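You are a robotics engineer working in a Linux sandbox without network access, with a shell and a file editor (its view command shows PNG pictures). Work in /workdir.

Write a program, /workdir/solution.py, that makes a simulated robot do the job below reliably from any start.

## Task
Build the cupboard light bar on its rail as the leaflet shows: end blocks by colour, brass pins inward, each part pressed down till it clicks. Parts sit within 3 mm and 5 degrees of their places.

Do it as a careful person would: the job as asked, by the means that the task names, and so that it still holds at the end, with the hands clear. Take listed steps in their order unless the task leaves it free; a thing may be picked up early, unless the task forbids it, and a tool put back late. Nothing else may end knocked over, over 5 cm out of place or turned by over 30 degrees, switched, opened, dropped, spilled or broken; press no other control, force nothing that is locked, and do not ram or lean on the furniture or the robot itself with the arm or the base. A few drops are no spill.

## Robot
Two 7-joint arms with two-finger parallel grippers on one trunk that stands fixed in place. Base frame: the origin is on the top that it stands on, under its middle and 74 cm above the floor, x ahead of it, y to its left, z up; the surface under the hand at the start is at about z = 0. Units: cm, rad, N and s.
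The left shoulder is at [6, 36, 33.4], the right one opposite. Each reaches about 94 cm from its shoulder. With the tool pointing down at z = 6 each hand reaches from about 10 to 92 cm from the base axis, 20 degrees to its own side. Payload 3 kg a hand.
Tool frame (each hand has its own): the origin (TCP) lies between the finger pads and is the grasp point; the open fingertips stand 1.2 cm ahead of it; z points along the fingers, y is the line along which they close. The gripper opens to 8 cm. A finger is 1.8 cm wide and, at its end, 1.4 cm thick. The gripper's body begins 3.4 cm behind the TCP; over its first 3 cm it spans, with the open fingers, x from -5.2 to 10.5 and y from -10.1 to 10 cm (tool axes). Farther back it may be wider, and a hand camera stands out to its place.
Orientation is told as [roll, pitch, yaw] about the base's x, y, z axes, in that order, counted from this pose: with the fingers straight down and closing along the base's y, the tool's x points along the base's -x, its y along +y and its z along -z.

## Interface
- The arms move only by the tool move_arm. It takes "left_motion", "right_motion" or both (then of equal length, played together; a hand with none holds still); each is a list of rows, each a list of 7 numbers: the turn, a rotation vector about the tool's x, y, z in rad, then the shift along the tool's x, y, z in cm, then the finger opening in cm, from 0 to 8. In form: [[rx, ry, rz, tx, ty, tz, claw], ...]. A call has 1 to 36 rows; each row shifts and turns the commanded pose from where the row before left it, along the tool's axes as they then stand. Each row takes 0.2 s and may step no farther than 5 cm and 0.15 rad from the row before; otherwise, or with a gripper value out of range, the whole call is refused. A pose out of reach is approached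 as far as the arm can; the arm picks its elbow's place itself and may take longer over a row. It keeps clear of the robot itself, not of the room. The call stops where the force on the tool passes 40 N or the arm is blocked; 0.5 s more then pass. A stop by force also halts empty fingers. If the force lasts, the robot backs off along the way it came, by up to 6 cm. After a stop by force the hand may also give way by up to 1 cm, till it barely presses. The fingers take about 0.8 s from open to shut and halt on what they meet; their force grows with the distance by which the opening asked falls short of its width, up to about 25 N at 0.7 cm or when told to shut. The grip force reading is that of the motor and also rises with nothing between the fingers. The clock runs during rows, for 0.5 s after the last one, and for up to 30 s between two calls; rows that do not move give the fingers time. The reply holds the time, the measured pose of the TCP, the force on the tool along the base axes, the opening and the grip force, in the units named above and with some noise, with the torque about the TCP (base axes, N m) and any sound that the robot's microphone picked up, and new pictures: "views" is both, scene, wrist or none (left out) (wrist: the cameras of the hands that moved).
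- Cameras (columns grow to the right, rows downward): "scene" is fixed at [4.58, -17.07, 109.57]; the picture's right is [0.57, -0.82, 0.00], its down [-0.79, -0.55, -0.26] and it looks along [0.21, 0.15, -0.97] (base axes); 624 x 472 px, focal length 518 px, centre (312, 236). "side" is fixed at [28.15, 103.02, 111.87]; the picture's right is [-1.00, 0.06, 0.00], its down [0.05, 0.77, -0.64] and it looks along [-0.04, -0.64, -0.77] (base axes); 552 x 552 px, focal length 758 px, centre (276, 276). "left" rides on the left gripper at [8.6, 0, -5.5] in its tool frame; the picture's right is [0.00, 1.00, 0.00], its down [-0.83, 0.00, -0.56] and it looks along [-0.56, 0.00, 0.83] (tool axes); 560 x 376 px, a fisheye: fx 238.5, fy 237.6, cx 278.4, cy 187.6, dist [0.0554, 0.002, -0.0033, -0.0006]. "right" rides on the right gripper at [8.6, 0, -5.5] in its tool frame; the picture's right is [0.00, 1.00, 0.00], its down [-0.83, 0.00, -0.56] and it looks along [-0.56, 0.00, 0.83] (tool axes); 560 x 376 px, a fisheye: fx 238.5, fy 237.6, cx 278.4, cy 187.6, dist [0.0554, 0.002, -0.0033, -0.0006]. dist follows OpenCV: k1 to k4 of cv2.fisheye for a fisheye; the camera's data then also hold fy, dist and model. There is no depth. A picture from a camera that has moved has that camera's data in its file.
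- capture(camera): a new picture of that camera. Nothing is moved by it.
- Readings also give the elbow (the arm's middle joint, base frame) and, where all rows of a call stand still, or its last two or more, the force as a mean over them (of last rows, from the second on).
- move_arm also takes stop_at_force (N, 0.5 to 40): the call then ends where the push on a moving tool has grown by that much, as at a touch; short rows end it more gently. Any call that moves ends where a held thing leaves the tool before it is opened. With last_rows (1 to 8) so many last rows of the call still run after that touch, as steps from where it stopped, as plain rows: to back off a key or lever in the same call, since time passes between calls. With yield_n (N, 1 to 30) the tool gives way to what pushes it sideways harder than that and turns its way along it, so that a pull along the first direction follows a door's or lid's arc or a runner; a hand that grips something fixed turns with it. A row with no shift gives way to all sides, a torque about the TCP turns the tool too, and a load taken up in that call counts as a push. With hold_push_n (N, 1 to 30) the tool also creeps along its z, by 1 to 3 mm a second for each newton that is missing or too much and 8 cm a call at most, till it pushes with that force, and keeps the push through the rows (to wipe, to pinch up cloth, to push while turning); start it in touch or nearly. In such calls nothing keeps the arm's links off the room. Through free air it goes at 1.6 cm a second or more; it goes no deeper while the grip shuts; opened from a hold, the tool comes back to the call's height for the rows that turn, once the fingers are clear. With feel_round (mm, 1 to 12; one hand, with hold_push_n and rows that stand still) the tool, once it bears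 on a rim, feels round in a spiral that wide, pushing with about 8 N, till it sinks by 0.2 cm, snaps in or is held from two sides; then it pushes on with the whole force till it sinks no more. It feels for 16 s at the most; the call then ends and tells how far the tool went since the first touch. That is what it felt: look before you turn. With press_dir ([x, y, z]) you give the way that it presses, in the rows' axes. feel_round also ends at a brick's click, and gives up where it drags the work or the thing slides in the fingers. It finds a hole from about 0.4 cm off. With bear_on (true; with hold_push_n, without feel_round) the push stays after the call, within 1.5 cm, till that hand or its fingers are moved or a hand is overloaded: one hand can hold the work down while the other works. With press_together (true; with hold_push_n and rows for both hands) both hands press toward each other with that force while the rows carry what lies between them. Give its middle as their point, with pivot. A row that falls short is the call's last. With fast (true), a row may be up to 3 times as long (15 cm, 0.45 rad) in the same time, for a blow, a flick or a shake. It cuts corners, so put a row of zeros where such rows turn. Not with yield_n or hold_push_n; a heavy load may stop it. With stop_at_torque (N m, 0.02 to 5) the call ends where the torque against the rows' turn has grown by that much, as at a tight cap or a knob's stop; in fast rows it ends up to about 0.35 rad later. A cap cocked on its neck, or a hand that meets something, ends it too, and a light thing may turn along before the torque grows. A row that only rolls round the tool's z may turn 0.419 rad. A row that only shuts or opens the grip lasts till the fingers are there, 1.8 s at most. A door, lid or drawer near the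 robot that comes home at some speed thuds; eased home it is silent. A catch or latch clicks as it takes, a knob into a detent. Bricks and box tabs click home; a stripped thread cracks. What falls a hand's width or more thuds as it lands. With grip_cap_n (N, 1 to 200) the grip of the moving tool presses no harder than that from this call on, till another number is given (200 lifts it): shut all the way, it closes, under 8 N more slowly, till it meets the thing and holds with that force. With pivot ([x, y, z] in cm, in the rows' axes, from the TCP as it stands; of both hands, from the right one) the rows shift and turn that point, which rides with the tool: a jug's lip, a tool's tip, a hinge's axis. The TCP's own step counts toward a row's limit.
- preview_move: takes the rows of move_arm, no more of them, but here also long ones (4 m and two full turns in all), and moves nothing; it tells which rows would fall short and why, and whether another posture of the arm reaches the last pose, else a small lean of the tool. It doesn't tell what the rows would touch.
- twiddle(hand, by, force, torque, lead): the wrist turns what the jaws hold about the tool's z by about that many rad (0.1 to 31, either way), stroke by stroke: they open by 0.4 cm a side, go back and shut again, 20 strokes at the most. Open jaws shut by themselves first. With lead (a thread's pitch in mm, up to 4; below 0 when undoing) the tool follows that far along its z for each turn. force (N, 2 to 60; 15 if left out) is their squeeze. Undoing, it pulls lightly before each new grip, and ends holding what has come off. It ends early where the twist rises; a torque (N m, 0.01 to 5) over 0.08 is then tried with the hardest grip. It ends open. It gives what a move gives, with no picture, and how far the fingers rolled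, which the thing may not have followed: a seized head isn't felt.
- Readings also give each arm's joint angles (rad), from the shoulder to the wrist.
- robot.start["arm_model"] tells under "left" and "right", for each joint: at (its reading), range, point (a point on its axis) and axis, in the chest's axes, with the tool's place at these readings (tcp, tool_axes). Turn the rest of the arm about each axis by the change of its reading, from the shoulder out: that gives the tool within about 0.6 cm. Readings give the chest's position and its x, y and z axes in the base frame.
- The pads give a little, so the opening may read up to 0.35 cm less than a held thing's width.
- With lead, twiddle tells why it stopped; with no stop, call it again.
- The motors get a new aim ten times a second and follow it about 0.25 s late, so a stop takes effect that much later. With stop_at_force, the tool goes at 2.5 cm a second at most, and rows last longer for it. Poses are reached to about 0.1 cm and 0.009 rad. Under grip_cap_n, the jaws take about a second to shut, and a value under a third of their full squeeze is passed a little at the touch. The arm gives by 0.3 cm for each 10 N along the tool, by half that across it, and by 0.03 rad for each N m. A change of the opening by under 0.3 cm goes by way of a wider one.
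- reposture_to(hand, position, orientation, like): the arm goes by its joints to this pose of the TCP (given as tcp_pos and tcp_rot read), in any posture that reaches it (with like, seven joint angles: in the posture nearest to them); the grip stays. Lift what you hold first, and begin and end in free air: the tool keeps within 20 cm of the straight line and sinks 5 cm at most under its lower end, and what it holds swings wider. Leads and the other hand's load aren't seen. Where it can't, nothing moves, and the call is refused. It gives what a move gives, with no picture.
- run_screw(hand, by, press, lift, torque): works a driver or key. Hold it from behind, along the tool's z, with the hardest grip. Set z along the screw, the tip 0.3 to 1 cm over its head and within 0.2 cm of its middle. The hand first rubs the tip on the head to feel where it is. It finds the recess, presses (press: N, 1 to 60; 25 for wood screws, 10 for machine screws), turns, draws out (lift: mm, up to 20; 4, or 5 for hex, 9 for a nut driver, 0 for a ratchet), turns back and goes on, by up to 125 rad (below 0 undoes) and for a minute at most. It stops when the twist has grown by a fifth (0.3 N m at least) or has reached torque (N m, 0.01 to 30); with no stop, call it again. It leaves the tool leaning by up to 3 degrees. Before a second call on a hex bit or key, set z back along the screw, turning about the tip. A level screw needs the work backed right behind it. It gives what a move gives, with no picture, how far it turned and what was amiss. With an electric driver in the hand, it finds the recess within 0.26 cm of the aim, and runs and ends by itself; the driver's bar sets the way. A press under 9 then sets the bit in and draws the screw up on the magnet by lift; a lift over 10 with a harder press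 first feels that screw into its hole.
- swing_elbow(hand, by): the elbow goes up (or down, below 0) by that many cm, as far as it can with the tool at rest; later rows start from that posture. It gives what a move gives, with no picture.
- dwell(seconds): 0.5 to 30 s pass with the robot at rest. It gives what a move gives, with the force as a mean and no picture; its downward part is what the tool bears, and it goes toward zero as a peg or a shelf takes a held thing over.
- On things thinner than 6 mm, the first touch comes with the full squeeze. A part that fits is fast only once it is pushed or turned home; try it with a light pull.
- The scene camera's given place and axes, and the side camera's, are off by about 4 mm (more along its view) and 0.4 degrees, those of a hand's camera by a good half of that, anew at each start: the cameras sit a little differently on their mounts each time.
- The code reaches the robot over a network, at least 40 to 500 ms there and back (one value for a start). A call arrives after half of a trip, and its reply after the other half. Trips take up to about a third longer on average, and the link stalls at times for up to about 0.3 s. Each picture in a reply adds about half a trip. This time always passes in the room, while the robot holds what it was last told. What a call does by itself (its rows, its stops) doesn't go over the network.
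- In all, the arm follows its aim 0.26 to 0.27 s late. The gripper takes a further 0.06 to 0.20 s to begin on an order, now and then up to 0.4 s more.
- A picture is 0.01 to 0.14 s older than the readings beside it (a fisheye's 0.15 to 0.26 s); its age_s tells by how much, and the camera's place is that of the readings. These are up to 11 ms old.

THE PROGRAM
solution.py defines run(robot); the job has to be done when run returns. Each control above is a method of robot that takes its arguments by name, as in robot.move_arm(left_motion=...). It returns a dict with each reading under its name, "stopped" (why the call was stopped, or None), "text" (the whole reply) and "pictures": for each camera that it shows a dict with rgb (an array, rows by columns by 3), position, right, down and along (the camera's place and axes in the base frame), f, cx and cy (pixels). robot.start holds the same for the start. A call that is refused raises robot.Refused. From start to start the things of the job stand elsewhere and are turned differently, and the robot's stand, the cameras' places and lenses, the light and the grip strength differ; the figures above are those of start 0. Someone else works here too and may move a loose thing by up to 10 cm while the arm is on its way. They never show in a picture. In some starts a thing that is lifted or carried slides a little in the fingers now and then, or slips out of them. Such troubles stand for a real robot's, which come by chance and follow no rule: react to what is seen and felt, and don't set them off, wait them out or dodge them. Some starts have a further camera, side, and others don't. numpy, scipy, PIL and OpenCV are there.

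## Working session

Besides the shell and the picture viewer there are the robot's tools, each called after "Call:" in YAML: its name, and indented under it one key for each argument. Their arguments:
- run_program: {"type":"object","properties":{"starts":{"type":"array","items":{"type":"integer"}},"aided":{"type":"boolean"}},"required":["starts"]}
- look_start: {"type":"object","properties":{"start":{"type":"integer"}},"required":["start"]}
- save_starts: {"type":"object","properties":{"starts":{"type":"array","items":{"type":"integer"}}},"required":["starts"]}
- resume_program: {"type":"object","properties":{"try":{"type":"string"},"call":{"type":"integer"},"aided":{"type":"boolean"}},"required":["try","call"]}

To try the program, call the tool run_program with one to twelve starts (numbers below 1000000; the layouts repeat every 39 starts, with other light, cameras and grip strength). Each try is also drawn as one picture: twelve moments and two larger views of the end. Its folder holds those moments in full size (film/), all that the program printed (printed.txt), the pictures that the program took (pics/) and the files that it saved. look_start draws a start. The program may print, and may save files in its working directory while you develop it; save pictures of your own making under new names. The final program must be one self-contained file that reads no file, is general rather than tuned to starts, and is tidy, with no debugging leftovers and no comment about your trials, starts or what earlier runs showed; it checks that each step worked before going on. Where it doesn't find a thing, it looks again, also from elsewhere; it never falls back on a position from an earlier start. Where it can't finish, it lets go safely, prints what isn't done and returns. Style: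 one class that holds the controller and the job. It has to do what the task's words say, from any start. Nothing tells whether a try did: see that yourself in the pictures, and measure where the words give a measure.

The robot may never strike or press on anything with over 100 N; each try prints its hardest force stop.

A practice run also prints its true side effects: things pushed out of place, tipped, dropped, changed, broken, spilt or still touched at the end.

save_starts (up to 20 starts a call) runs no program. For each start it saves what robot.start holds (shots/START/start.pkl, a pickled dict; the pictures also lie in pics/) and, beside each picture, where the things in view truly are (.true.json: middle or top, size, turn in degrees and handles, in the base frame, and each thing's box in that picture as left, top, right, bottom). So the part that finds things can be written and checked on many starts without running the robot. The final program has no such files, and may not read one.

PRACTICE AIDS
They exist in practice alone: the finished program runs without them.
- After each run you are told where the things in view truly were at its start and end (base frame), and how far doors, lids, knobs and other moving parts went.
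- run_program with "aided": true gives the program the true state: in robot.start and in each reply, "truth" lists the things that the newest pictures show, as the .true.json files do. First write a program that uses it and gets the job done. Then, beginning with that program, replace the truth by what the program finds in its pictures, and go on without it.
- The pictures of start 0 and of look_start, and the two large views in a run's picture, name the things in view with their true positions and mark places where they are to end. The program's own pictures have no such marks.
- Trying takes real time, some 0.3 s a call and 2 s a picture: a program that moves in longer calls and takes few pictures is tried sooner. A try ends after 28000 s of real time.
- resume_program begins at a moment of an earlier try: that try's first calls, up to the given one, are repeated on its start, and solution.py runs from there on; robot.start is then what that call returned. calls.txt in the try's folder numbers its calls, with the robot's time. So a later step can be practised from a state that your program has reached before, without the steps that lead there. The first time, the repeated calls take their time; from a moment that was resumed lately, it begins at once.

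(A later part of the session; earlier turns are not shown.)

```bash
cd /workdir/dev; cat plan.py
```

```text
from sight import *
#--
GRIP_DEPTH = {'cover': 1.3, 'rail': 1.0}
PLAY = 0.9
CARRY_HEIGHT = 4.1
LOOK_HEIGHT = 5.5
PITCHES = (0, 0.25, -0.2, 0.5, 0.7, -0.38, 0.85, 0.93, 1.0, -0.55, -0.68)
# Leaning farther than this, a fingertip bears on its smooth edge and drags poorly.
SKID_PITCH = 0.9
ROLLS = (0, 0.15, -0.15, 0.3, -0.3, 0.45, -0.45, 0.62, -0.62)
# The price of a part's coming to rest on its +x, +y, +z, -x, -y or -z face.
RESTING = (14, 12, 26, 14, 12, 0)
LONGEST_SLIDE = 14
MOUNTING, LAYING, SLIDING = range(3)


def shortfall(gap, least, wanted):
    """The price of a clearance: nothing from the wanted one up, endless below the least."""
    return np.where(gap < least, np.inf, 6 * (np.maximum(0, wanted - gap) / (wanted - least)) ** 2)


def leaning(pitch, roll, yaw):
    """A tool that points down but for these turns; the pitch is about the line along which the fingers close."""
    return pose(roll=roll, yaw=yaw) @ pose(pitch=pitch) @ DOWN


def lean_of(tool):
    return Rotation.from_matrix((tool @ DOWN)[:3, :3]).as_euler('yxz')


def fingertips(tools, openings):
    """The outer corners of the fingertips."""
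    corners = np.array(list(product((-0.9, 0.9), (-1, 1), (1.2,))))
    return apply(tools, corners + np.multiply.outer(np.asarray(openings) / 2 + 0.4, corners * (0, 1, 0)))


class Plan(Sight):
    def __init__(self, robot):
        super().__init__(robot)
        self.shunned = []
        self.snags = []

    def corners(self, kind):
        return np.array([corner for box in self.shapes[kind][1] for corner in product(*np.transpose(box))])

    def pinches(self, thing, awkward):
        """Ways to take a thing as it lies: the tool's poses, the openings to come with, the least widths and the prices."""
        half, axes = np.multiply(SIZE[thing.kind], (1, 1, 0.5)), thing.pose[:3, :3].T
        corners, ways = apply(thing.pose, self.corners(thing.kind)), []
        free = awkward and thing is not self.rail
        flip, slide, pitch, roll = np.array(list(product(
            (0, np.pi), (0, 1, -1, 2, -2)[:5 if awkward else 3], PITCHES[:9 if free else 4], ROLLS[:(3 if lies_flat(thing) else 7) if free else 1]))).T
        for across in range(3) if free else (1,):
            if half[across] < 3.6 and abs(axes[across, 2]) < 0.87:
                along, up = sorted(np.delete(range(3), across), key=lambda axis: abs(axes[axis, 2]))
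                yaw = np.arctan2(-axes[across, 0], axes[across, 1]) + flip
                tools = leaning(pitch, roll, yaw)
                closing = tools[:, :3, 1]
                low, high = (closing @ corners.T).min(1), (closing @ corners.T).max(1)
                opening = high - low + 2 * BEVEL + PLAY
                spot = middle(thing) + np.outer(slide * min(0.3 * half[along], 5), axes[along])
                edge = spot[:, 2] + half[up] * abs(axes[up, 2]) - half[across] * abs(axes[across, 2])
                tips = edge - GRIP_DEPTH.get(thing.kind, 0.8) - abs(roll) * (opening + 1.4)
                spot[:, 2] = np.maximum(tips, 0.2) - fingertips(tools, opening)[..., 2].min(1)
                aside = ((low + high) / 2 - (spot * closing).sum(1)) / np.cos(roll) ** 2
                tools[:, :3, 3] = spot + aside[:, None] * closing * (1, 1, 0)
                askew = np.arccos(np.minimum(abs(closing @ axes[across]), 1))
                price = 1.2 * abs(slide) + 7 * abs(pitch) + 15 * abs(roll) + 15 * askew + 2 * (across == 0)
                width = np.full(len(tools), 2 * (half[across] if lies_flat(thing) else half.min()))
                ways.append([column[opening <= 8] for column in (tools, opening, width, price)])
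        return [np.concatenate(column) for column in zip(*ways)]

    def pokes(self, thing):
        """Like pinches, for setting the closed fingertips on top of a thing."""
        length, width, height = SIZE[thing.kind]
        for turns, rolls in ((24, ROLLS[:1]), (60, ROLLS[:7])):
            yaw, along, across, pitch, roll = np.array(list(product(
                np.arange(turns) * 2 * np.pi / turns, (0, 1, -1), (0, 1, -1)[:3 if lies_flat(thing) else 1], PITCHES, rolls))).T
            tools = leaning(pitch, roll, heading(thing.pose) + yaw)
            tips = np.einsum('nij,nj->ni', tools[:, :3, :3], np.c_[-0.9 * np.sign(pitch), -1.3 * np.sign(roll), 0 * yaw + 1.2])
            spots = apply(thing.pose, np.c_[along * length / 2, across * (width - 0.48 * height), 0 * yaw + height / 2])
            tools[:, :3, 3] = spots + (0, 0, abs(thing.pose[2, 1:3]) @ (width, height / 2)) - tips
            clear = np.isfinite(np.concatenate([self.stance_cost(batch, 0, self.things(thing)) for batch in np.array_split(tools, len(rolls))]))
            if (clear & (pitch < SKID_PITCH)).sum() > 40:
                break
        price = 3 * abs(along) + 3 * abs(across) + 6 * abs(pitch) + 12 * np.sqrt(abs(roll)) + 18 * (pitch > SKID_PITCH)
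        return [column[clear] for column in (tools, 0 * yaw, 0 * yaw, price)]

    def landings(self, kind, grips, openings):
        """For each grip, the part's best pose above a spot of the table at which to let go, so that it gets
        onto its foot or nearer to that, and the price."""
        pitch, roll = np.array(list(product(PITCHES[:9], ROLLS))).T
        tools = leaning(pitch, roll, 0)
        frames = tools @ np.linalg.inv(grips)[:, None]
        length, width, height = SIZE[kind]
        weight = height * (0.65 if kind == 'cover' else 0.5)
        toward = np.maximum(0, np.dstack([-frames[..., 2, :3], frames[..., 2, :3]]) / (length, width, height - weight, length, width, weight)) ** 6
        centres, radii = self.hand_balls(tools, 0)
        hand = np.minimum((centres[:, 8:, 2] - radii[8:]).min(1) - 0.8, fingertips(tools, openings[:, None])[..., 2].min(-1) - 0.15)
        part = apply(frames, self.corners(kind))[..., 2].min(-1) - BEVEL
        price = toward @ RESTING / toward.sum(-1) + 10 * np.arccos(np.clip(frames[..., 2, 2], -1, 1)) + 8 * np.maximum(0, part - hand)
        price += 5 * abs(roll) + 4 * abs(pitch)
        best = np.arange(len(grips)), price.argmin(1)
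        frames = pose(z=-np.minimum(part, hand)[best], yaw=-heading(frames[best])) @ frames[best]
        frames[:, :2, 3] = -frames[:, :2, 2] * height / 2
        return frames, price[best]

    def stance_cost(self, tools, openings, things):
        """The price of the room that the hand has in these poses, among these things and all that stands about."""
        centres, radii = self.hand_balls(tools, openings)
        room, body = self.hand_gaps(tools, openings)
        gap = np.full(room.shape, 9.)
        for thing in things:
            near = self.box_gap(thing, tools[..., :3, 3]) < 15
            gap[near] = np.minimum(gap[near], (self.box_gap(thing, centres[near]) - radii - 0.4 * (np.arange(len(radii)) >= 8)).min(-1))
        table = (centres[..., 8:, 2] - radii[8:]).min(-1)
        return shortfall(room, 0.3, 3) + shortfall(body, 0.1, 2) + shortfall(gap, -0.1, 0.6) + shortfall(table, 0.4, 1.5)

    def posture_cost(self, hand, q):
        room, body = self.gaps(hand, q, 4, with_hand=False)
        return self.strain(hand, q) + shortfall(room, 0.2, 2) + shortfall(body, -0.3, 1.5)

    def reach_cost(self, hand, tools):
        q, good = self.postures(hand, tools)
        cost = np.where(good, self.posture_cost(hand, q), np.inf).reshape(len(tools), -1).min(1)
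        return cost + np.maximum(0, -tools[:, 1, 3] * SIDE[hand] - 8) / 20

    def blind_cost(self, tools):
        """Along a bare stretch of the rail the camera finds nothing to measure from."""
        marks = np.array([-23, 23] + [part.place[0, 3] for part in self.seated])
        camera = (np.linalg.inv(self.rail.pose) @ tools @ np.r_[CAMERA, 1])[..., 0]
        return 5.0 * (abs(camera[..., None] - marks).min(-1) > 5)

    def pairings(self, hand, thing, goals, prices, purpose):
        """Grips and goals for a thing, priced by the two ends of the way alone."""
        poked = purpose == SLIDING and thing is not self.rail
        picks, openings, widths, cost = self.pokes(thing) if poked else self.pinches(thing, purpose != MOUNTING)
        grips = np.linalg.inv(thing.pose) @ picks
        tilts, price = self.landings(thing.kind, grips, openings) if purpose == LAYING else (np.tile(np.eye(4), (len(grips), 1, 1)), 0)
        cost = cost + price + self.stance_cost(picks, openings, self.things(thing))
        cost += sum(6 * (np.linalg.norm(picks - pick, axis=(1, 2)) < 2) for other, pick in self.shunned if other == hand)
        cost += sum(5 * (cdist(fingertips(picks, openings).reshape(-1, 3), snag).reshape(len(picks), -1).min(1) < 1.5) for snag in self.snags)
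        chosen = cheapest(cost, 200)
        cost[chosen] += self.reach_cost(hand, picks[chosen]) if len(chosen) else 0
        around = [other for other in (self.loose if purpose == MOUNTING else self.things()) if other is not thing]
        for index in chosen[cheapest(cost[chosen], 14)]:
            drops = goals @ tilts[index] @ grips[index]
            total = cost[index] + prices + np.linalg.norm((drops - picks[index])[:, :2, 3], axis=-1) / 30 + 0.7 * (hand != self.busy)
            total += self.stance_cost(drops, openings[index], around) + (self.blind_cost(drops) if purpose == MOUNTING else 0)
            for goal in cheapest(total, 6):
                yield SimpleNamespace(cost=total[goal], purpose=purpose, hand=hand, thing=thing, pick=picks[index], drop=drops[goal],
                                      held=np.linalg.inv(grips[index]), opening=openings[index], width=widths[index])

    def routes(self, plan):
        """The plan with its best way from the pick to the drop, once for either sense of the turn."""
        along = np.linspace(0, 1, 28)
        start, goal = plan.pick @ plan.held, plan.drop @ plan.held
        line = start[:3, 3] + along[:, None] * (goal - start)[:3, 3]
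        slid = plan.purpose == SLIDING
        bulge, delay, extra = np.array([(0, 0, 0.)] if slid else list(product((0, 3, -3, 7, -7, 13), (0, 0.25), (0, 7)))).T[..., None]
        swell = np.minimum(1, 5 * np.minimum(along, 1 - along))
        turn = wrap(lean_of(plan.drop) - lean_of(plan.pick))
        for change in (turn, turn - (0, 0, 2 * np.pi * np.sign(turn[2]))):
            if abs(change[2]) > (1 if slid else 5):
                continue
            frames = leaning(*np.moveaxis(lean_of(plan.pick) + ramp(along, delay, 1 - delay)[..., None] * change, -1, 0)) @ plan.held
            frames[..., :3, 3] = 0
            lowest = apply(frames, outline(plan.thing.kind))[..., 2].min(-1)
            frames = pose(line[:, 0] + bulge * swell, line[:, 1], line[:, 2] if slid else CARRY_HEIGHT - lowest + extra * swell) @ frames
            tools = frames @ np.linalg.inv(plan.held)
            room, body = (gap.min(-1) for gap in self.hand_gaps(tools, plan.opening))
            if not slid:
                room = np.minimum(room, self.room_gap(apply(frames, outline(plan.thing.kind))).min((1, 2)))
            over_rail = (abs(apply(np.linalg.inv(self.rail.pose), frames[..., :3, 3])[..., 1]) < 4).mean(1) * np.linalg.norm(line[-1] - line[0])
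            cost = shortfall(room, 0.3, 2.5) + shortfall(body, 0.1, 1.5) + (abs(bulge) / 10 + extra / 2 + delay / 2)[:, 0] + over_rail / 10
            if slid:
                cost += self.stance_cost(tools[0, ::3], plan.opening, self.things(plan.thing)).max() / 2
            if np.isfinite(cost.min()):
                yield SimpleNamespace(**{**vars(plan), 'route': tools[cost.argmin()], 'cost': plan.cost + cost.min() + abs(change[2]) / 3})

    def with_postures(self, hand, plans):
        """Completes plans by the posture in which the arm best follows their way; drops those that it can't follow."""
        paths = np.array([[*raised(plan.pick, np.linspace(LOOK_HEIGHT, 0, 4)), *plan.route, plan.drop] for plan in plans])
        starts, costs = [], []
        for sense in (1, -1):
            q, good = self.postures(hand, paths[:, ::sense][:, 0])
            start, cost = np.zeros_like(q), np.full(len(q), np.inf)
            if good.any():
                track, followed = self.follow(hand, q[good], np.repeat(paths[:, ::sense], len(POSTURES), 0)[good])
                start[good], cost[good] = track[:, ::sense][:, 0], np.where(followed, self.posture_cost(hand, track).max(1), np.inf)
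            starts.append(start.reshape(len(plans), -1, 7))
            costs.append(cost.reshape(len(plans), -1))
        for plan, start, cost in zip(plans, np.hstack(starts), np.hstack(costs)):
            if np.isfinite(cost.min()):
                plan.posture, plan.cost = start[cost.argmin()], plan.cost + cost.min() - plan.reach
                yield plan

    def plans(self, purpose, offers):
        """Plans that take a thing to a goal, the cheapest first; each offer has a thing, its goals and their prices."""
        queue, ready = [], []
        for hand in HANDS:
            pairings = sorted((plan for offer in offers for plan in self.pairings(hand, *offer, purpose)), key=lambda plan: plan.cost)[:120]
            for plan, reach in zip(pairings, self.reach_cost(hand, np.array([plan.drop for plan in pairings])) if pairings else ()):
                plan.reach, plan.cost = reach / 2, plan.cost + reach
                queue += [plan] * bool(np.isfinite(reach))
        queue = sorted(queue, key=lambda plan: plan.cost)[:96]
        while queue:
            batch, queue = [routed for plan in queue[:12] for routed in self.routes(plan)], queue[12:]
            for hand in {plan.hand for plan in batch}:
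                ready += self.with_postures(hand, [plan for plan in batch if plan.hand == hand])
            ready.sort(key=lambda plan: plan.cost)
            while ready and (not queue or ready[0].cost < queue[0].cost + 3):
                yield ready.pop(0)

    def free_places(self, kind):
        places = [pose(u, 0, z, yaw=yaw) for u, z, yaw in PLACES[kind]]
        return [place for place in places if not any(part.kind == kind and abs(part.place[0, 3] - place[0, 3]) < 1 for part in self.seated)]

    def nearest_place(self, kind, frame):
        """The free place, in the rail's frame, that is nearest to a part in this pose."""
        places = [place @ pose(yaw=flip) for place in self.free_places(kind) for flip in (0, np.pi)[:1 if 'block' in kind else 2]]
        return min(places, key=lambda place: np.linalg.norm(self.rail.pose @ place - frame))

    def leeway(self, place):
        """The way along the rail (1, -1 or 0) in which a part that comes down between the lamps has no neighbour."""
        apart = np.array([place[0, 3] - part.place[0, 3] for part in self.seated if part.kind == 'lamp'])
        return np.sign(apart[(abs(apart) > 6) & (abs(apart) < 11)]).sum()

    def best_places(self, part):
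        """The free places in which this part has least often failed to click, either way round where that is allowed."""
        places = self.free_places(part.kind)
        tries = [part.refusals.count(round(place[0, 3])) for place in places]
        return np.array([place @ pose(yaw=flip) for place, count in zip(places, tries) if count == min(tries)
                         for flip in (0, np.pi)[:1 if 'block' in part.kind else 2]])

    def mounting_plans(self, parts):
        offers = []
        for part in parts:
            places = self.best_places(part)
            offers.append((part, self.rail.pose @ places, np.array([2.0 * (part.kind == 'lamp' and not self.leeway(place)) for place in places])))
        return self.plans(MOUNTING, offers)

    def onward(self, plan):
        """The plan that takes a held part on to the next place worth trying; None if this arm can't."""
        hand, options = plan.hand, []
        for drop in self.rail.pose @ self.best_places(plan.thing) @ np.linalg.inv(plan.held):
            cost = self.stance_cost(drop[None], plan.opening, [other for other in self.loose if other is not plan.thing])[0]
            for option in self.routes(SimpleNamespace(**{**vars(plan), 'pick': self.aim[hand], 'drop': drop, 'cost': cost})):
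                track, followed = self.follow(hand, self.joints(hand)[None], np.array([*option.route, drop]))
                option.cost += self.posture_cost(hand, track).max() if followed[0] else np.inf
                options.append(option)
        best = min(options, key=lambda option: option.cost, default=None)
        return best if best and best.cost < 14 and self.can_follow(hand, [*best.route, best.drop]) else None

    def crowding(self, frames):
        """The price of lying near the arms' bases, where the elbows are cramped."""
        return sum(np.maximum(0, 32 - np.linalg.norm(frames[:, :2, 3] - arm.points[0, :2], axis=1)) / 3 for arm in self.arms.values())

    def laying_plans(self, parts, rail):
        """Plans that lay a part on a free spot of the table, clear of the rail also in this pose, where it is easy to take."""
        kind = parts[0].kind
        x, y, yaw = np.meshgrid(np.arange(14, self.wall - 15, 2.), self.rail.pose[1, 3] + np.arange(-36, 37, 2.), np.arange(8) * np.pi / 4)
        spots = pose(x.ravel(), y.ravel(), yaw=yaw.ravel())
        rims = apply(spots, outline(kind) * (1, 1, 0) + (0, 0, 0.6))
        gaps = np.min([self.box_gap(thing, rims) for thing in self.things() + [rail]] + [self.room_gap(rims) - 1], (0, 2))
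        spots, gaps = spots[gaps > 2.3], gaps[gaps > 2.3]
        prices = np.minimum(self.stance_cost(spots[:, None] @ pose(z=2, yaw=np.array([0, np.pi])) @ DOWN, 5, self.things()), 8).sum(1)
        targets = np.array([(rail.pose @ place)[:2, 3] for place in self.free_places(kind)])
        prices += self.crowding(spots) + np.linalg.norm(spots[:, None, :2, 3] - targets, axis=-1).min(1) / 10
        prices += 0 if lies_flat(parts[0]) else 2 * np.maximum(0, 5 - gaps)
        best = cheapest(prices, 120)
        return self.plans(LAYING, [(part, spots[best], prices[best]) for part in parts])

    def tolls(self, part, shifts):
        """The price, for each cm, of sliding a part through these shifts from where it lies; it may push loose parts along."""
        rims = apply(shifts @ part.pose, outline(part.kind))
        firm = np.min([self.box_gap(self.rail, rims), self.room_gap(rims), self.body_gap(rims)], (0, -1))
        loose = np.min([self.box_gap(other, rims) for other in self.loose if other is not part] + [self.body_gap(rims)], (0, -1))
        free = firm > min(firm[len(firm) // 2, len(firm) // 2], 0.5) - 0.05
        return np.where(free, 0.15 + ramp(loose, 0.8, 0), 1e3)

    def taking_cost(self, part, shifts, tolls):
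        """The price of taking a part after it has been slid by these shifts."""
        picks, openings, _, price = self.pinches(part, not lies_flat(part))
        easy = cheapest(price, 30)
        tools = shifts[:, None] @ picks[easy]
        cost = np.vstack([price[easy] - price.min() + self.stance_cost(batch, openings[easy], self.things(part)) for batch in np.array_split(tools, 8)])
        tools, cost = tools[np.arange(len(tools)), cost.argmin(1)], cost.min(1)
        chosen = cheapest(cost + tolls, 150)
        reach = np.full(len(cost), np.inf)
        reach[chosen] = np.min([self.reach_cost(hand, tools[chosen]) for hand in HANDS], 0) if len(chosen) else 0
        return np.minimum(cost + reach, 30) / 2 + self.crowding(shifts @ part.pose) / 2

    def sliding_plans(self, parts):
        """Plans that slide a part under the closed fingertips along the best way to where it can be taken."""
        cells = np.indices((2 * LONGEST_SLIDE + 1,) * 2) - LONGEST_SLIDE
        shifts, far, offers = pose(*cells), np.hypot(*cells), []
        lines = np.linspace(0, cells, 2 * LONGEST_SLIDE, axis=1).round().astype(int) + LONGEST_SLIDE
        for part in parts:
            tolls = self.tolls(part, shifts)
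            ahead, straight = np.full(tolls.shape, np.inf), tolls[tuple(lines)].mean(0) * far
            ahead[tolls < 9] = self.taking_cost(part, shifts[tolls < 9], far[tolls < 9] / 2)
            later = ahead + 4
            for _ in range(2 * LONGEST_SLIDE):
                later = np.minimum(later, ndimage.minimum_filter(later, 3) + 1.5 * tolls)
            goals = shifts @ part.pose
            cost = np.minimum(ahead, later) + straight + sum(15 * (np.linalg.norm((goals - old)[..., :2, 3], axis=-1) < 2) for old in part.detours)
            chosen = (straight < 20) & (far > 1.2) & ((cells.sum(0) % 2 == 0) | (far < 3))
            if chosen.any():
                offers.append((part, goals[chosen], cost[chosen] + (9 if lies_flat(part) else 39)))
        return self.plans(SLIDING, offers)

    def rail_cost(self, frames):
        """For poses of the rail, the price of the room that the hand has at the tightest of the places still free."""
        grips = pose(z=2, yaw=np.array([0, np.pi])) @ DOWN
        places = np.array([place for kind in PLACES for place in self.free_places(kind)])
        room, body = self.hand_gaps(frames[:, None, None] @ places[:, None] @ grips, 4)
        tight = (np.maximum(0, 2 - room) + np.maximum(0, 2 - body)).min(2).max(1)
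        rims = apply(frames, outline('rail'))
        return tight + 3 * np.maximum(0, 1.5 - np.minimum(self.room_gap(rims), self.body_gap(rims)).min(1))

    def better_rail_pose(self):
        """Where to draw the rail to if it lies too near the robot or the clutter for the hand; None if it lies well."""
        now = self.rail_cost(self.rail.pose[None])[0]
        if now < 1.2:
            return None
        shifts = np.array([shift for shift in product(np.arange(-4.4, 4.5, 0.8), np.arange(-3, 3.1, 1.5), np.arange(-0.3, 0.31, 0.05)) if np.hypot(*shift[:2]) < 4.5])
        frames = pose(*(self.rail.pose[:2, 3] + shifts[:, :2]).T, yaw=heading(self.rail.pose) + shifts[:, 2])
        cost = self.rail_cost(frames) + np.hypot(*shifts[:, :2].T) / 15 + abs(shifts[:, 2])
        return frames[cost.argmin()] if cost.min() < now - 0.4 else None
```

```bash
cd /workdir/dev; sed -n 1,230p job.py
```

```text
from plan import *
#--
# How far above its seat a part first meets what it goes into or over.
ENTRY = {'lamp': 0.6, 'power block': 0.6, 'sensor block': 0.6, 'link': 0.8, 'cover': 1.4}
RAIL_KNOWN = (0.3, 0.3, 1e-3, 1e-4, 1e-4, 0.02)
TUMBLED = (0.3, 0.3, 0.3, 0.02, 0.02, 0.02)
HELD_FIRMLY = (0.3, 0.1, 0.005, 0.002, 0.002, 0.006)
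HELD_ANYHOW = (0.6, 0.1, 0.4, 0.004, 0.2, 0.006)
SUNK = 0.25
SEATED_WITHIN = 0.45
PRESS_FORCE = 12
AWKWARD = 12
MOST_DETOURS = 10
MOST_STEPS = 80
MOST_SETBACKS = 16


class Job(Plan):
    def __init__(self, robot):
        super().__init__(robot)
        self.lost = []
        self.views = []
        self.extra_views = []
        self.inspected = []
        self.stale = True
        self.rail_goal = None
        self.carried = None
        self.faults = []

    def gaze(self, vantages):
        """Pictures from those of these vantages to which there is a way."""
        views = []
        for hand, q in sorted(filter(None, vantages), key=lambda vantage: vantage[0] != (self.busy or 'left')):
            if self.travel(hand, q, 8):
                views.append(self.look(hand))
        return views

    def survey(self):
        """Finds the rail, the loose parts and all that stands in the way."""
        for hand in HANDS:
            self.park(hand)
        views = [self.look(camera) for camera in ('scene',) + HANDS]
        self.find_wall(views)
        rail = self.find_rail(views)
        for x in (15, 35):
            if rail is None:
                views += self.gaze(self.overview(x, y, 42, 0) for y in (65, 35, 5, -25))
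                rail = self.find_rail(views)
        require(rail, 'the rail is not in sight')
        first = self.rail is None
        x, y = rail.pose[:2, 3] + (0 if first else self.random.uniform(-3, 3, 2))
        rows = ((-10, 0, (36, 12, -12, -34)), (6, -np.pi / 2, (40, 14)), (6, np.pi / 2, (-14, -38)), (24, np.pi, (34, 0, -32)))
        views += self.gaze(self.overview(x + dx, y + dy, CLUTTER_HEIGHT + 7, facing) for dx, facing, column in rows for dy in column)
        rail, doubt = (rail, 1) if first else (self.find_rail(views) or rail, 0.1)
        self.fit([rail], views, (1.0, 0.6, 0.3), calibrate=('scene',), doubt=doubt)
        moved = first or abs(apply(rail.pose, outline('rail')) - apply(self.rail.pose, outline('rail'))).max() > 2
        self.rail = rail
        self.find_wall(views)
        self.take_stock(self.find_parts(views, (0, y - 55), (self.wall, y + 55), doubt), views)
        if moved:
            self.rail_goal = self.better_rail_pose()
        self.stale = False
        debug(self, 'survey', views)

    def take_stock(self, found, views):
        """Tells which of the parts found are those known before, seeks the others from near by, and maps the room."""
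        known = [part for part in self.loose if lies_flat(part) and part.doubts < 2]
        self.lost += [part for part in self.loose if not lies_flat(part) or part.doubts >= 2]
        self.loose = []
        pairs = sorted((np.linalg.norm(middle(old) - middle(new)), i, j) for i, old in enumerate(known) for j, new in enumerate(found) if old.kind == new.kind)
        known, found = dict(enumerate(known)), dict(enumerate(found))
        for distance, i, j in pairs:
            if distance < 12 and i in known and j in found:
                self.loose.append(known.pop(i))
                self.loose[-1].pose = found.pop(j).pose
        sought, self.lost, close = self.lost + list(known.values()), [], []
        if sought:
            self.map_room(views + self.extra_views, self.loose)
            close = [view for part in sought for view in self.seek(part, views, found.values())]
        for part in found.values():
            wanted = len(self.free_places(part.kind)) - sum(other.kind == part.kind for other in self.loose)
            if wanted > 0 and all(self.box_gap(other, middle(part)) > 0.1 for other in self.loose):
                vars(part).update(refusals=[], detours=[], doubts=0)
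                self.loose.append(part)
        self.lost = [part for part in self.lost if sum(other.kind == part.kind for other in self.loose) < len(self.free_places(part.kind))]
        self.views = thinned(views + close)
        self.map_room(self.views + self.extra_views, self.loose)

    def look_round(self, spots):
        """What was not seen counts as solid, so more views round a cramped spot may show more room; tells whether it took any."""
        for x, y in spots:
            if self.room_gap(np.array([(x, y, 9.)]))[0] < 12 and all(np.hypot(x - a, y - b) > 8 for a, b in self.inspected):
                self.inspected.append((x, y))
                self.extra_views += thinned(self.gaze(self.overview(x - 11 * np.cos(facing), y - 11 * np.sin(facing), CLUTTER_HEIGHT + 6, facing)
                                                      for facing in np.arange(6) * np.pi / 3))
                self.map_room(self.views + self.extra_views, self.loose)
                debug(self, 'round', x, y)
                return True
        return False

    def seek(self, part, views, unclaimed):
        """Looks from four sides for a part that may lie anyhow near where it last was; returns the pictures taken."""
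        spots = [middle(other) for other in unclaimed if other.kind == part.kind and np.linalg.norm(middle(other) - middle(part)) < 12]
        spots, taken = np.vstack(spots[:1] + [self.colour_boxes(part.kind, views, middle(part), 14)[:, :3, 3]]), []
        for spot in [spots[0], *spots[np.linalg.norm(spots - spots[0], axis=1) > 4][:1]]:
            close = self.gaze(self.close_up(spot, facing) for facing in (np.arange(4) + self.random.uniform(-0.3, 0.3)) * np.pi / 2)
            taken += close
            found = self.find_tumbled(part.kind, close, spot) if close else None
            if found is not None:
                part.pose, part.doubts = found, 0
                place = self.nearest_place(part.kind, found)
                self.loose.append(part)
                if self.clicks > len(self.seated) and abs(self.rail.pose @ place - found).max() < 0.3:
                    self.count_seated(part, place)
                return taken
        self.lost.append(part)
        return taken

    def lose(self, part):
        """Notes that a part has to be sought near its last pose."""
        self.loose = [other for other in self.loose if other is not part]
        self.lost += [part] * (part is not self.rail)
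        self.stale = True

    def count_seated(self, part, place):
        part.place, part.pose = place, self.rail.pose @ place
        self.loose = [other for other in self.loose if other is not part]
        self.seated.append(part)

    def approach(self, plans):
        """Takes a hand over a thing, by the first of these plans that the arm can follow; returns that plan, if any."""
        tried = []
        for plan in islice(plans, 60):
            if len(tried) < 12 and not any(other.hand == plan.hand and abs(other.posture - plan.posture).max() < near for other, near in tried):
                debug(self, 'plan', plan)
                arrived = self.travel(plan.hand, plan.posture, plan.opening)
                if arrived and self.can_follow(plan.hand, [plan.pick, *plan.route, plan.drop]):
                    return plan
                debug(self, 'plan fails')
                self.shunned.append((plan.hand, plan.pick))
                tried.append((plan, 0.05 if arrived else 0.25))

    def check_place(self, plan):
        """Looks at the thing under the hand, which must still be where it was, and corrects the pick."""
        thing, hand = plan.thing, plan.hand
        openings = np.array([0, 2, 3, 4.5])
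        room = self.hand_gaps(self.aim[hand], openings)[0]
        self.set_fingers(hand, plan.opening or openings[room >= min(room[0], 0.3)].max())
        view = self.look(hand)
        self.set_fingers(hand, plan.opening)
        seen = SimpleNamespace(kind=thing.kind, pose=thing.pose)
        self.fit([seen], [view], (0.6, 0.3, 0.15, 0.1), [RAIL_KNOWN if thing is self.rail else FLAT if lies_flat(thing) else TUMBLED])
        self.find_pin(seen, [view] * int(lies_flat(thing)))
        debug(self, 'pre', view, seen, thing.pose)
        change = seen.pose @ np.linalg.inv(thing.pose)
        still = np.linalg.norm(middle(seen) - middle(thing)) < 1 and abs(heading(change)) < 0.2
        require(still and seen.support > (0.55 if lies_flat(thing) else 0.45), f'the {thing.kind} is not where it was')
        thing.pose, plan.pick = seen.pose, flattened(change) @ plan.pick

    def take(self, plan):
        hand, pick = plan.hand, plan.pick
        require(self.move(hand, [backed(pick, 2.6)], step=1, rest=1), 'the hand did not get to the part')
        self.settle(hand, backed(pick, 2.2))
        if not self.move(hand, [backed(pick, 0.2)], step=0.35, stop_at_force=7):
            self.snags.append(fingertips(pick, plan.opening))
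            raise RuntimeError('the fingers met something')
        self.settle(hand, pick)
        plan.held = pose(*(np.linalg.inv(self.tool(hand)) @ pick)[:3, 3] * (1, 0, 1)) @ plan.held
        self.carried = plan
        self.set_fingers(hand, 0)
        self.check_grip(plan)

    def check_grip(self, plan):
        require(-0.45 < self.reply[plan.hand + '_opening'] - plan.width < plan.opening - plan.width - 0.6, f'the {plan.thing.kind} is not in the hand')

    def carry(self, plan, route):
        hand = plan.hand
        arrived = self.move(hand, route[:1], step=1.5)
        for stretch, rest in zip(np.array_split(route[1:], 2), (0, 2)):
            arrived = arrived and self.elbow_clear(hand, stretch) and self.move(hand, stretch, rest=rest)
        self.check_grip(plan)
        require(arrived, f'the {plan.thing.kind} did not get there')

    def release(self, hand):
        self.set_fingers(hand, self.reply[hand + '_opening'] + PLAY)
        self.carried = None
        self.move(hand, [raised(self.aim[hand], LOOK_HEIGHT)], step=1.5)

    def lay_down(self, plan, goal):
        """Lowers a part till it touches and lets go; one that was not flat all the way has to be found again."""
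        hand, part = plan.hand, plan.thing
        if self.move(hand, [raised(goal, 1.5)], step=1, stop_at_force=6):
            self.move(hand, [raised(goal, -0.5)], step=0.2, stop_at_force=3)
        flat, part.pose = lies_flat(part), self.tool(hand) @ plan.held
        if flat and lies_flat(part) and self.reply[hand + '_opening'] > 0.5:
            part.pose = flattened(part.pose)
        else:
            self.lose(part)
        self.release(hand)

    def lay(self, plan):
        self.take(plan)
        self.carry(plan, plan.route)
        self.lay_down(plan, plan.drop)

    def poke(self, plan, force):
        """Sets the closed fingertips on a thing, with this force."""
        require(self.move(plan.hand, [raised(plan.pick, 1.6)], step=1, rest=1), 'the hand did not get to the part')
        require(not self.move(plan.hand, [raised(plan.pick, -1)], step=0.15, stop_at_force=force), f'the {plan.thing.kind} was not felt')

    def slide(self, plan):
        """Drags a part under the fingertips, for no longer than they stay on top of it."""
        hand, part, shift = plan.hand, plan.thing, (plan.drop - plan.pick)[:3, 3]
        self.stale = True
        self.poke(plan, 3)
        self.bear_down(hand, 5, rest=10, bear_on=True)
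        height, strokes = self.aim[hand][2, 3], int(np.linalg.norm(shift) / 1.2) + 1
        for _ in range(strokes):
            self.bear_down(hand, 5, [pose(*shift / strokes) @ self.aim[hand]], step=0.3, bear_on=True)
            if self.reply['stopped'] or abs(self.aim[hand][2, 3] - height) > 0.2:
                break
            part.pose = pose(*shift / strokes) @ part.pose
        debug(self, f'slid {self.aim[hand][:3, 3] - plan.pick[:3, 3]} of {shift}')
        self.move(hand, [raised(self.aim[hand], LOOK_HEIGHT)], step=1.5)

    def drag_rail(self, plan):
        self.check_place(plan)
        self.take(plan)
        self.stale = True
        self.move(plan.hand, [plan.drop], step=0.3, stop_at_force=15)
```

```bash
cd /workdir/dev; sed -n 231,445p job.py; cat dbg.py
```

```text
        self.rail.pose = flattened(self.tool(plan.hand) @ plan.held)
        self.release(plan.hand)

    def measure(self, plan):
        """Finds the rail and the held part in one picture, so that the camera's own errors cancel.
        Returns the part's pose in the tool's frame; None if it can't be made out."""
        hand, part = plan.hand, SimpleNamespace(kind=plan.thing.kind)
        view, tool, mount, rail = self.look(hand), self.tool(hand), self.mounts[hand], self.rail.pose
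        fits = []
        for freedom, sunk, reach in ((HELD_FIRMLY, 0, 0.3), (HELD_ANYHOW, 0, 0.8), (HELD_ANYHOW, 0.35, 0.3), (HELD_ANYHOW, 0.7, 0.3)):
            part.pose = raised(tool @ plan.held, -sunk)
            self.fit([self.rail], [view], (0.8, 0.4), [RAIL_KNOWN])
            self.fit([self.rail, part], [view], (reach, reach * 0.6, 0.15, 0.1), [RAIL_KNOWN, freedom], (hand,), 0.3)
            slid = np.linalg.inv(tool @ plan.held) @ part.pose
            doubt = 0 if freedom is HELD_FIRMLY else 0.08 if slid[2, 3] < -SUNK else 0.2
            fits.append((part.support - doubt, self.rail.support, self.rail.pose, slid))
            self.mounts[hand], self.rail.pose = mount, rail
        support, rail_support, rail, slid = max(fits, key=lambda fit: fit[0])
        debug(self, 'measure', plan, view, fits, part)
        require(rail_support > 0.33, 'the rail is not where it was')
        self.rail.pose = rail
        if abs(slid[0, 3]) < 0.25:
            slid[0, 3] *= 0.6
        held = plan.held @ slid
        if slid[2, 3] < -SUNK:
            plan.held, plan.route = plan.held @ pose(z=slid[2, 3]), raised(plan.route, -slid[2, 3])
        return held if support > 0.4 and abs(slid[2, 0]) < 0.25 else None

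    def is_home(self, hand, seat):
        """One more snap than pops tells that the part is in; so does a snap with the part right down, when a neighbour popped."""
        return self.clicks > len(self.seated) or self.clicked and self.tool(hand)[2, 3] - seat[2, 3] < SEATED_WITHIN

    def press_home(self, plan, place):
        """Lines the part up by sight and presses it down; tells whether it clicked into its seat."""
        hand, kind, entry = plan.hand, plan.thing.kind, ENTRY[plan.thing.kind] + 0.2
        for attempt in range(3):
            self.clicked = False
            held = self.measure(plan)
            require(held is not None, f'the {kind} has shifted in the hand')
            aside = pose(0.15 * self.leeway(place) * (attempt == 0 and kind not in ('link', 'cover')))
            seat = self.rail.pose @ aside @ place @ np.linalg.inv(held)
            self.settle(hand, raised(seat, max(self.tool(hand)[2, 3] - seat[2, 3], entry)))
            if attempt == 0:
                free = self.move(hand, [raised(seat, entry)], step=0.3, stop_at_force=4)
                debug(self, 'lower', plan, seat, free)
                self.move(hand, [] if free else [raised(self.aim[hand], 0.2)], rest=1)
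                continue
            debug(self, 'before', plan, seat, None)
            self.move(hand, [raised(seat, -1.2)], step=0.1, stop_at_force=PRESS_FORCE)
            debug(self, 'press', plan, seat, 12)
            if not self.is_home(hand, seat) and kind != 'cover':
                self.bear_down(hand, 20, rest=3, feel_round=4)
                debug(self, 'press', plan, seat, 'feel')
            if self.is_home(hand, seat):
                return True
            self.check_grip(plan)
            pressed = self.aim[hand]
            for lift in (0.1, 0.3, entry):
                self.move(hand, [raised(pressed, lift)], step=0.3, rest=2)
                if self.clicks > len(self.seated):
                    self.move(hand, [pressed], step=0.1, stop_at_force=PRESS_FORCE)
                    return True
            if kind == 'cover' and pressed[2, 3] - seat[2, 3] < SEATED_WITHIN:
                break
        return False

    def mount(self, plan):
        """Brings a part to its place and presses it in. A cover that goes right down without a click is tried in the next place."""
        part, drop = plan.thing, plan.drop
        self.take(plan)
        self.carry(plan, plan.route)
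        for _ in self.free_places(part.kind):
            place = self.nearest_place(part.kind, drop @ plan.held)
            if self.press_home(plan, place):
                self.count_seated(part, place)
                self.release(plan.hand)
                debug(self, 'seated', plan)
                return self.secure(part)
            print(f'The {part.kind} did not click in at {place[0, 3]:.0f} cm along the rail.')
            part.refusals.append(round(place[0, 3]))
            onward = self.onward(plan) if part.kind == 'cover' else None
            if not onward:
                break
            plan.route, drop = np.concatenate([plan.route, onward.route]), onward.drop
            self.carry(plan, onward.route)
        require(part.kind == 'cover', f'the {part.kind} did not click in')
        self.let_go()

    def still_seated(self, part, hand):
        """Looks whether a part is on the rail; one that isn't has to be sought and mounted again."""
        view, self.seated = self.look(hand), [other for other in self.seated if other is not part]
        self.fit([self.rail], [view], (0.8, 0.4), [RAIL_KNOWN])
        part.pose = self.rail.pose @ part.place
        self.fit([self.rail, part], [view], (0.3, 0.2, 0.15), [RAIL_KNOWN, TUMBLED])
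        debug(self, 'sits', view, part)
        if part.support > 0.55 or part.kind == 'lamp' and len(self.seated) > 5:
            self.count_seated(part, part.place)
            return True
        self.lose(part)
        return False

    def secure(self, part):
        """If a joint was heard to come loose, presses the parts round this one down till it has clicked again."""
        for other in sorted(self.seated, key=lambda other: abs(other.place[0, 3] - part.place[0, 3]))[:7]:
            plan = self.clicks < len(self.seated) and self.approach(self.plans(SLIDING, [(other, (self.rail.pose @ other.place)[None], 0)]))
            if plan and self.still_seated(other, plan.hand):
                self.poke(plan, PRESS_FORCE)
                self.move(plan.hand, [raised(plan.pick, LOOK_HEIGHT)], step=1.5)
                self.still_seated(other, plan.hand)
        if self.clicks < len(self.seated):
            self.faults.append(f'a joint near a {part.kind} may be loose')
        self.clicks = len(self.seated)

    def carry_out(self, plans):
        plan = self.approach(plans)
        require(plan, 'there is no way to the next part')
        self.shunned.append((plan.hand, plan.pick))
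        if plan.thing is self.rail:
            self.drag_rail(plan)
        else:
            plan.thing.doubts += 1
            self.check_place(plan)
            if plan.purpose != MOUNTING:
                plan.thing.detours.append(plan.thing.pose)
            {MOUNTING: self.mount, LAYING: self.lay, SLIDING: self.slide}[plan.purpose](plan)
            plan.thing.doubts = 0
        self.shunned.pop()

    def room_plans(self):
        """Plans that clear the rail's way, or else draw it to where the hand can work on it."""
        goal = SimpleNamespace(kind='rail', pose=self.rail_goal)
        for part in self.loose:
            if self.box_gap(goal, apply(part.pose, outline(part.kind))).min() < 1.4 and len(part.detours) < 3:
                return self.laying_plans([part], goal)
        self.rail_goal = None
        return self.plans(SLIDING, [(self.rail, goal.pose[None], 0)])

    def detour_plans(self, parts):
        parts = [part for part in parts if len(part.detours) < MOST_DETOURS]
        return merge(*(self.laying_plans(parts, self.rail), self.sliding_plans(parts)) if parts else (), key=lambda plan: plan.cost)

    def part_plans(self, parts):
        """Plans that mount one of these parts or, if that is awkward, first move it to a better spot."""
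        plans = self.mounting_plans(parts)
        best = next(plans, None)
        if best and best.cost < AWKWARD:
            return chain([best], plans)
        if self.look_round([best.pick[:2, 3], best.drop[:2, 3]] if best else [part.pose[:2, 3] for part in parts]):
            return self.part_plans(parts)
        if best is None:
            return self.detour_plans(parts)
        return merge([best], plans, self.detour_plans([best.thing]) if len(best.thing.detours) < 2 else [], key=lambda plan: plan.cost)

    def next_step(self):
        """Sets right a part that has tumbled, makes room at the rail, or goes on with the leaflet's steps."""
        tumbled = sorted((part for part in self.loose if not lies_flat(part)), key=lambda part: -middle(part)[2])
        self.look_round(part.pose[:2, 3] for part in tumbled)
        for plans in chain((self.detour_plans([part]) for part in tumbled), (self.room_plans() for _ in range(self.rail_goal is not None))):
            best = next(plans, None)
            if best:
                return self.carry_out(chain([best], plans))
        self.rail_goal = None
        kind = self.missing()[0]
        parts = [part for part in self.loose if part.kind == kind and lies_flat(part)]
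        require(parts, f'no {kind} lies ready')
        self.carry_out(self.part_plans(parts))

    def let_go(self):
        """Puts what the hand holds back where it came from and gets the hand clear."""
        plan, hand = self.carried, self.busy
        if plan and plan.thing is self.rail:
            self.release(hand)
        elif plan and self.reply[hand + '_opening'] > 0.5:
            nearest = np.linalg.norm((plan.route - self.tool(hand))[:, :2], axis=(1, 2)).argmin()
            if self.move(hand, [raised(self.aim[hand], plan.route[nearest, 2, 3] - self.aim[hand][2, 3])], step=1):
                self.move(hand, plan.route[nearest::-1])
            if self.reply[hand + '_opening'] > 0.5:
                self.lay_down(plan, raised(self.aim[hand], plan.pick[2, 3] - self.aim[hand][2, 3]))
        if self.carried:
            plan.thing.pose, self.carried = self.tool(hand) @ plan.held, None
            self.lose(plan.thing)
        if hand and self.aim[hand][2, 3] < 7:
            self.move(hand, [raised(self.aim[hand], LOOK_HEIGHT)], step=1.5)

    def missing(self):
        return [kind for kind in PLACES for _ in self.free_places(kind)]

    def run(self):
        setbacks, troubles = [], (RuntimeError, ValueError, self.robot.Refused)
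        for _ in range(MOST_STEPS):
            if not self.missing() or len(setbacks) >= MOST_SETBACKS or setbacks and setbacks.count(setbacks[-1]) >= 4:
                break
            try:
                if self.stale:
                    self.let_go()
                    self.survey()
                if self.missing():
                    self.next_step()
            except troubles as trouble:
                print(f'Setback: {trouble}.')
                debug(self, 'setback', trouble)
                setbacks.append((str(trouble), len(self.seated)))
                self.stale = True
        with suppress(*troubles):
            self.let_go()
        for hand in HANDS:
            with suppress(*troubles):
                self.park(hand)
        undone = [f'a {kind} is not mounted' for kind in self.missing()] + self.faults
        print('Not done: ' + '; '.join(undone) + '.' if undone else 'The light bar is built.')


import pickle as _pk, time as _time
np.set_printoptions(suppress=True, precision=2, linewidth=200)
_N = [0]
def _rv(T): return np.degrees(Rotation.from_matrix(T[:3, :3]).as_rotvec())
def _keep(m, name, views, **more):
    _N[0] += 1
    out = [dict(cam=v.camera, frame=v.frame, read=v.read, pic=dict(v.pic, rgb=cv2.imencode('.png', v.pic['rgb'])[1])) for v in views]
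    state = {k: getattr(m, k) for k in ('rail', 'loose', 'lost', 'seated', 'mounts', 'wall', 'table_hues')}
    _pk.dump(dict(start={k: v for k, v in m.robot.start.items() if k != 'pictures'}, views=out, state=state, **more), open(f'{_N[0]:03d}_{name}.pkl', 'wb'))
    return _N[0]
_view_of = LightBar.view_of
def _vo(self, camera, picture):
    v = _view_of(self, camera, picture); v.pic = picture
    v.read = {k: x for k, x in self.reply.items() if k not in ('pictures', 'text')}
    return v
LightBar.view_of = _vo
def _log(*a):
    with open('log.txt', 'a') as f: print(*a, file=f)
def debug(m, what, *a):
    t = m.reply['time']
    if isinstance(what, dict):
        if what.get('stopped') and 'as much as was asked' not in what['stopped'] or 'out of reach' in what['text'] or what.get('heard') not in (None, 'snap'):
            _log(f'  {t:.0f} REPLY', [l[:160] for l in what['text'].split('\n') if not l.startswith(('left_', 'right_', 'chest', 'time', 'head', 'truth', 'left joints', 'right joints'))])
        elif what.get('heard'): _log(f'  {t:.0f} heard', what['heard'])
    elif what == 'survey':
        _log(f'{t:.0f} survey #{_keep(m, "survey", a[0])} views {len(a[0])} loose {len(m.loose)} lost {len(m.lost)} seated {len(m.seated)} wall {m.wall} rail', m.rail.pose[:2, 3], '%.1f' % np.degrees(heading(m.rail.pose)), 'sup %.2f' % m.rail.support, 'goal', m.rail_goal is not None, 'cpu %.0f' % _time.process_time())
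    elif what == 'plan':
        p = a[0]; g = np.linalg.inv(p.thing.pose) @ p.pick @ DOWN
        _log(f'{t:.0f}', ('MOUNT', 'LAY', 'SLIDE')[p.purpose], p.thing.kind, p.thing.pose[:2, 3].round(1), '->', (p.drop @ p.held)[:3, 3].round(1), '' if lies_flat(p.thing) else 'up %s -> %s' % (p.thing.pose[2, :3], (p.drop @ p.held)[2, :3]), p.hand, 'cost %.1f' % p.cost, 'grip', g[:3, 3].round(1), lean_of(p.pick)[:2].round(2), lean_of(p.drop)[:2].round(2), 'q', p.posture.round(1))
    elif what == 'preview':
        if 'fall short' in a[0]: _log(f'  {t:.0f} PREVIEW', a[0][:420].replace('\n', ' / '))
    elif what == 'way':
        if not a[2]: _log(f'  {t:.0f} NO WAY', a[0], m.joints(a[0]).tolist(), a[1].round(3).tolist())
    elif what == 'swung':
        h, q0, q1 = a
        if m.reply['stopped'] or abs(m.joints(h) - q1).max() > 0.15: _log(f'  {t:.0f} SWUNG', h, q0, '->', q1, 'got', m.joints(h), 'gaps', [g.min().round(1) for g in m.gaps(h, np.linspace(q0, q1, 60), m.opening[h])], 'here', m.gaps(h, m.joints(h)[None], m.opening[h]))
    elif what == 'sits':
        v, p = a; D = np.linalg.inv(m.rail.pose @ p.place) @ p.pose
        _log(f'  {t:.0f} sits #{_keep(m, "sits", [v], thing=p)}', p.kind, p.place[0, 3], 'sup %.2f ev %d' % (p.support, p.evidence), D[:3, 3], 'rail %.2f' % m.rail.support)
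    elif what == 'pre':
        v, w, before = a; D = np.linalg.inv(before) @ w.pose
        _log(f'  pre #{_keep(m, "pre", [v], thing=w, before=before)} sup %.2f' % w.support, D[:2, 3], '%.1f' % _rv(D)[2])
    elif what == 'measure':
        p, v, fits, part = a; L = max(fits[1:], key=lambda f: f[0]); D = np.linalg.inv(m.rail.pose) @ fits[0][2]
        _log(f'  meas #{_keep(m, "meas", [v], thing=part, held=p.held, mount=m.mounts[p.hand], rail0=m.rail.pose, fits=fits)} rail %.2f' % fits[0][1], D[:2, 3], '%.2f' % _rv(D)[2], '| firm %.2f' % fits[0][0], fits[0][3][:2, 3], '| loose %.2f' % L[0], L[3][[0, 2], 3], '%.1f' % _rv(L[3])[1], 'LOOSE' * int(L[0] > fits[0][0]), 'op', m.reply[p.hand + '_opening'])
    elif what in ('lower', 'before', 'press'):
        p, seat, x = a; T = m.tool(p.hand); e = (T - seat)[:3, 3] @ m.rail.pose[:3, :3]
        if what != 'lower' or not x: _log(f'  {what}', x, e, 'CLICK' * m.clicked, m.reply[p.hand + '_force'])
    elif what == 'tumbled':
        v, best, spot = a
        _log(f'  {t:.0f} tumbled #{_keep(m, "tumb", v, thing=best, spot=spot)}', best.kind, 'views', len(v), 'spot', spot, 'middle', middle(best), 'up', best.pose[2, :3], 'yaw %.0f' % np.degrees(heading(best.pose)), 'sup %.2f ev %d' % (best.support, best.evidence))
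    elif what == 'round':
        _log(f'  {t:.0f} looked round #{_keep(m, "round", m.views + m.extra_views)}', np.array(a), len(m.extra_views))
    elif what == 'seated':
        _log(f'  {t:.0f} SEATED', a[0].thing.kind, len(m.seated), '' if m.clicks == len(m.seated) else f'CLICKS {m.clicks}')
    elif what == 'setback':
        if not isinstance(a[0], RuntimeError): _log(__import__('traceback').format_exc())
        _log(f'  {t:.0f} SETBACK', a[0], m.busy, m.busy and (m.tool(m.busy)[:3, 3], m.reply[m.busy + '_opening']))
    else:
        _log(f'  {t:.0f}', str(what)[:300])
```

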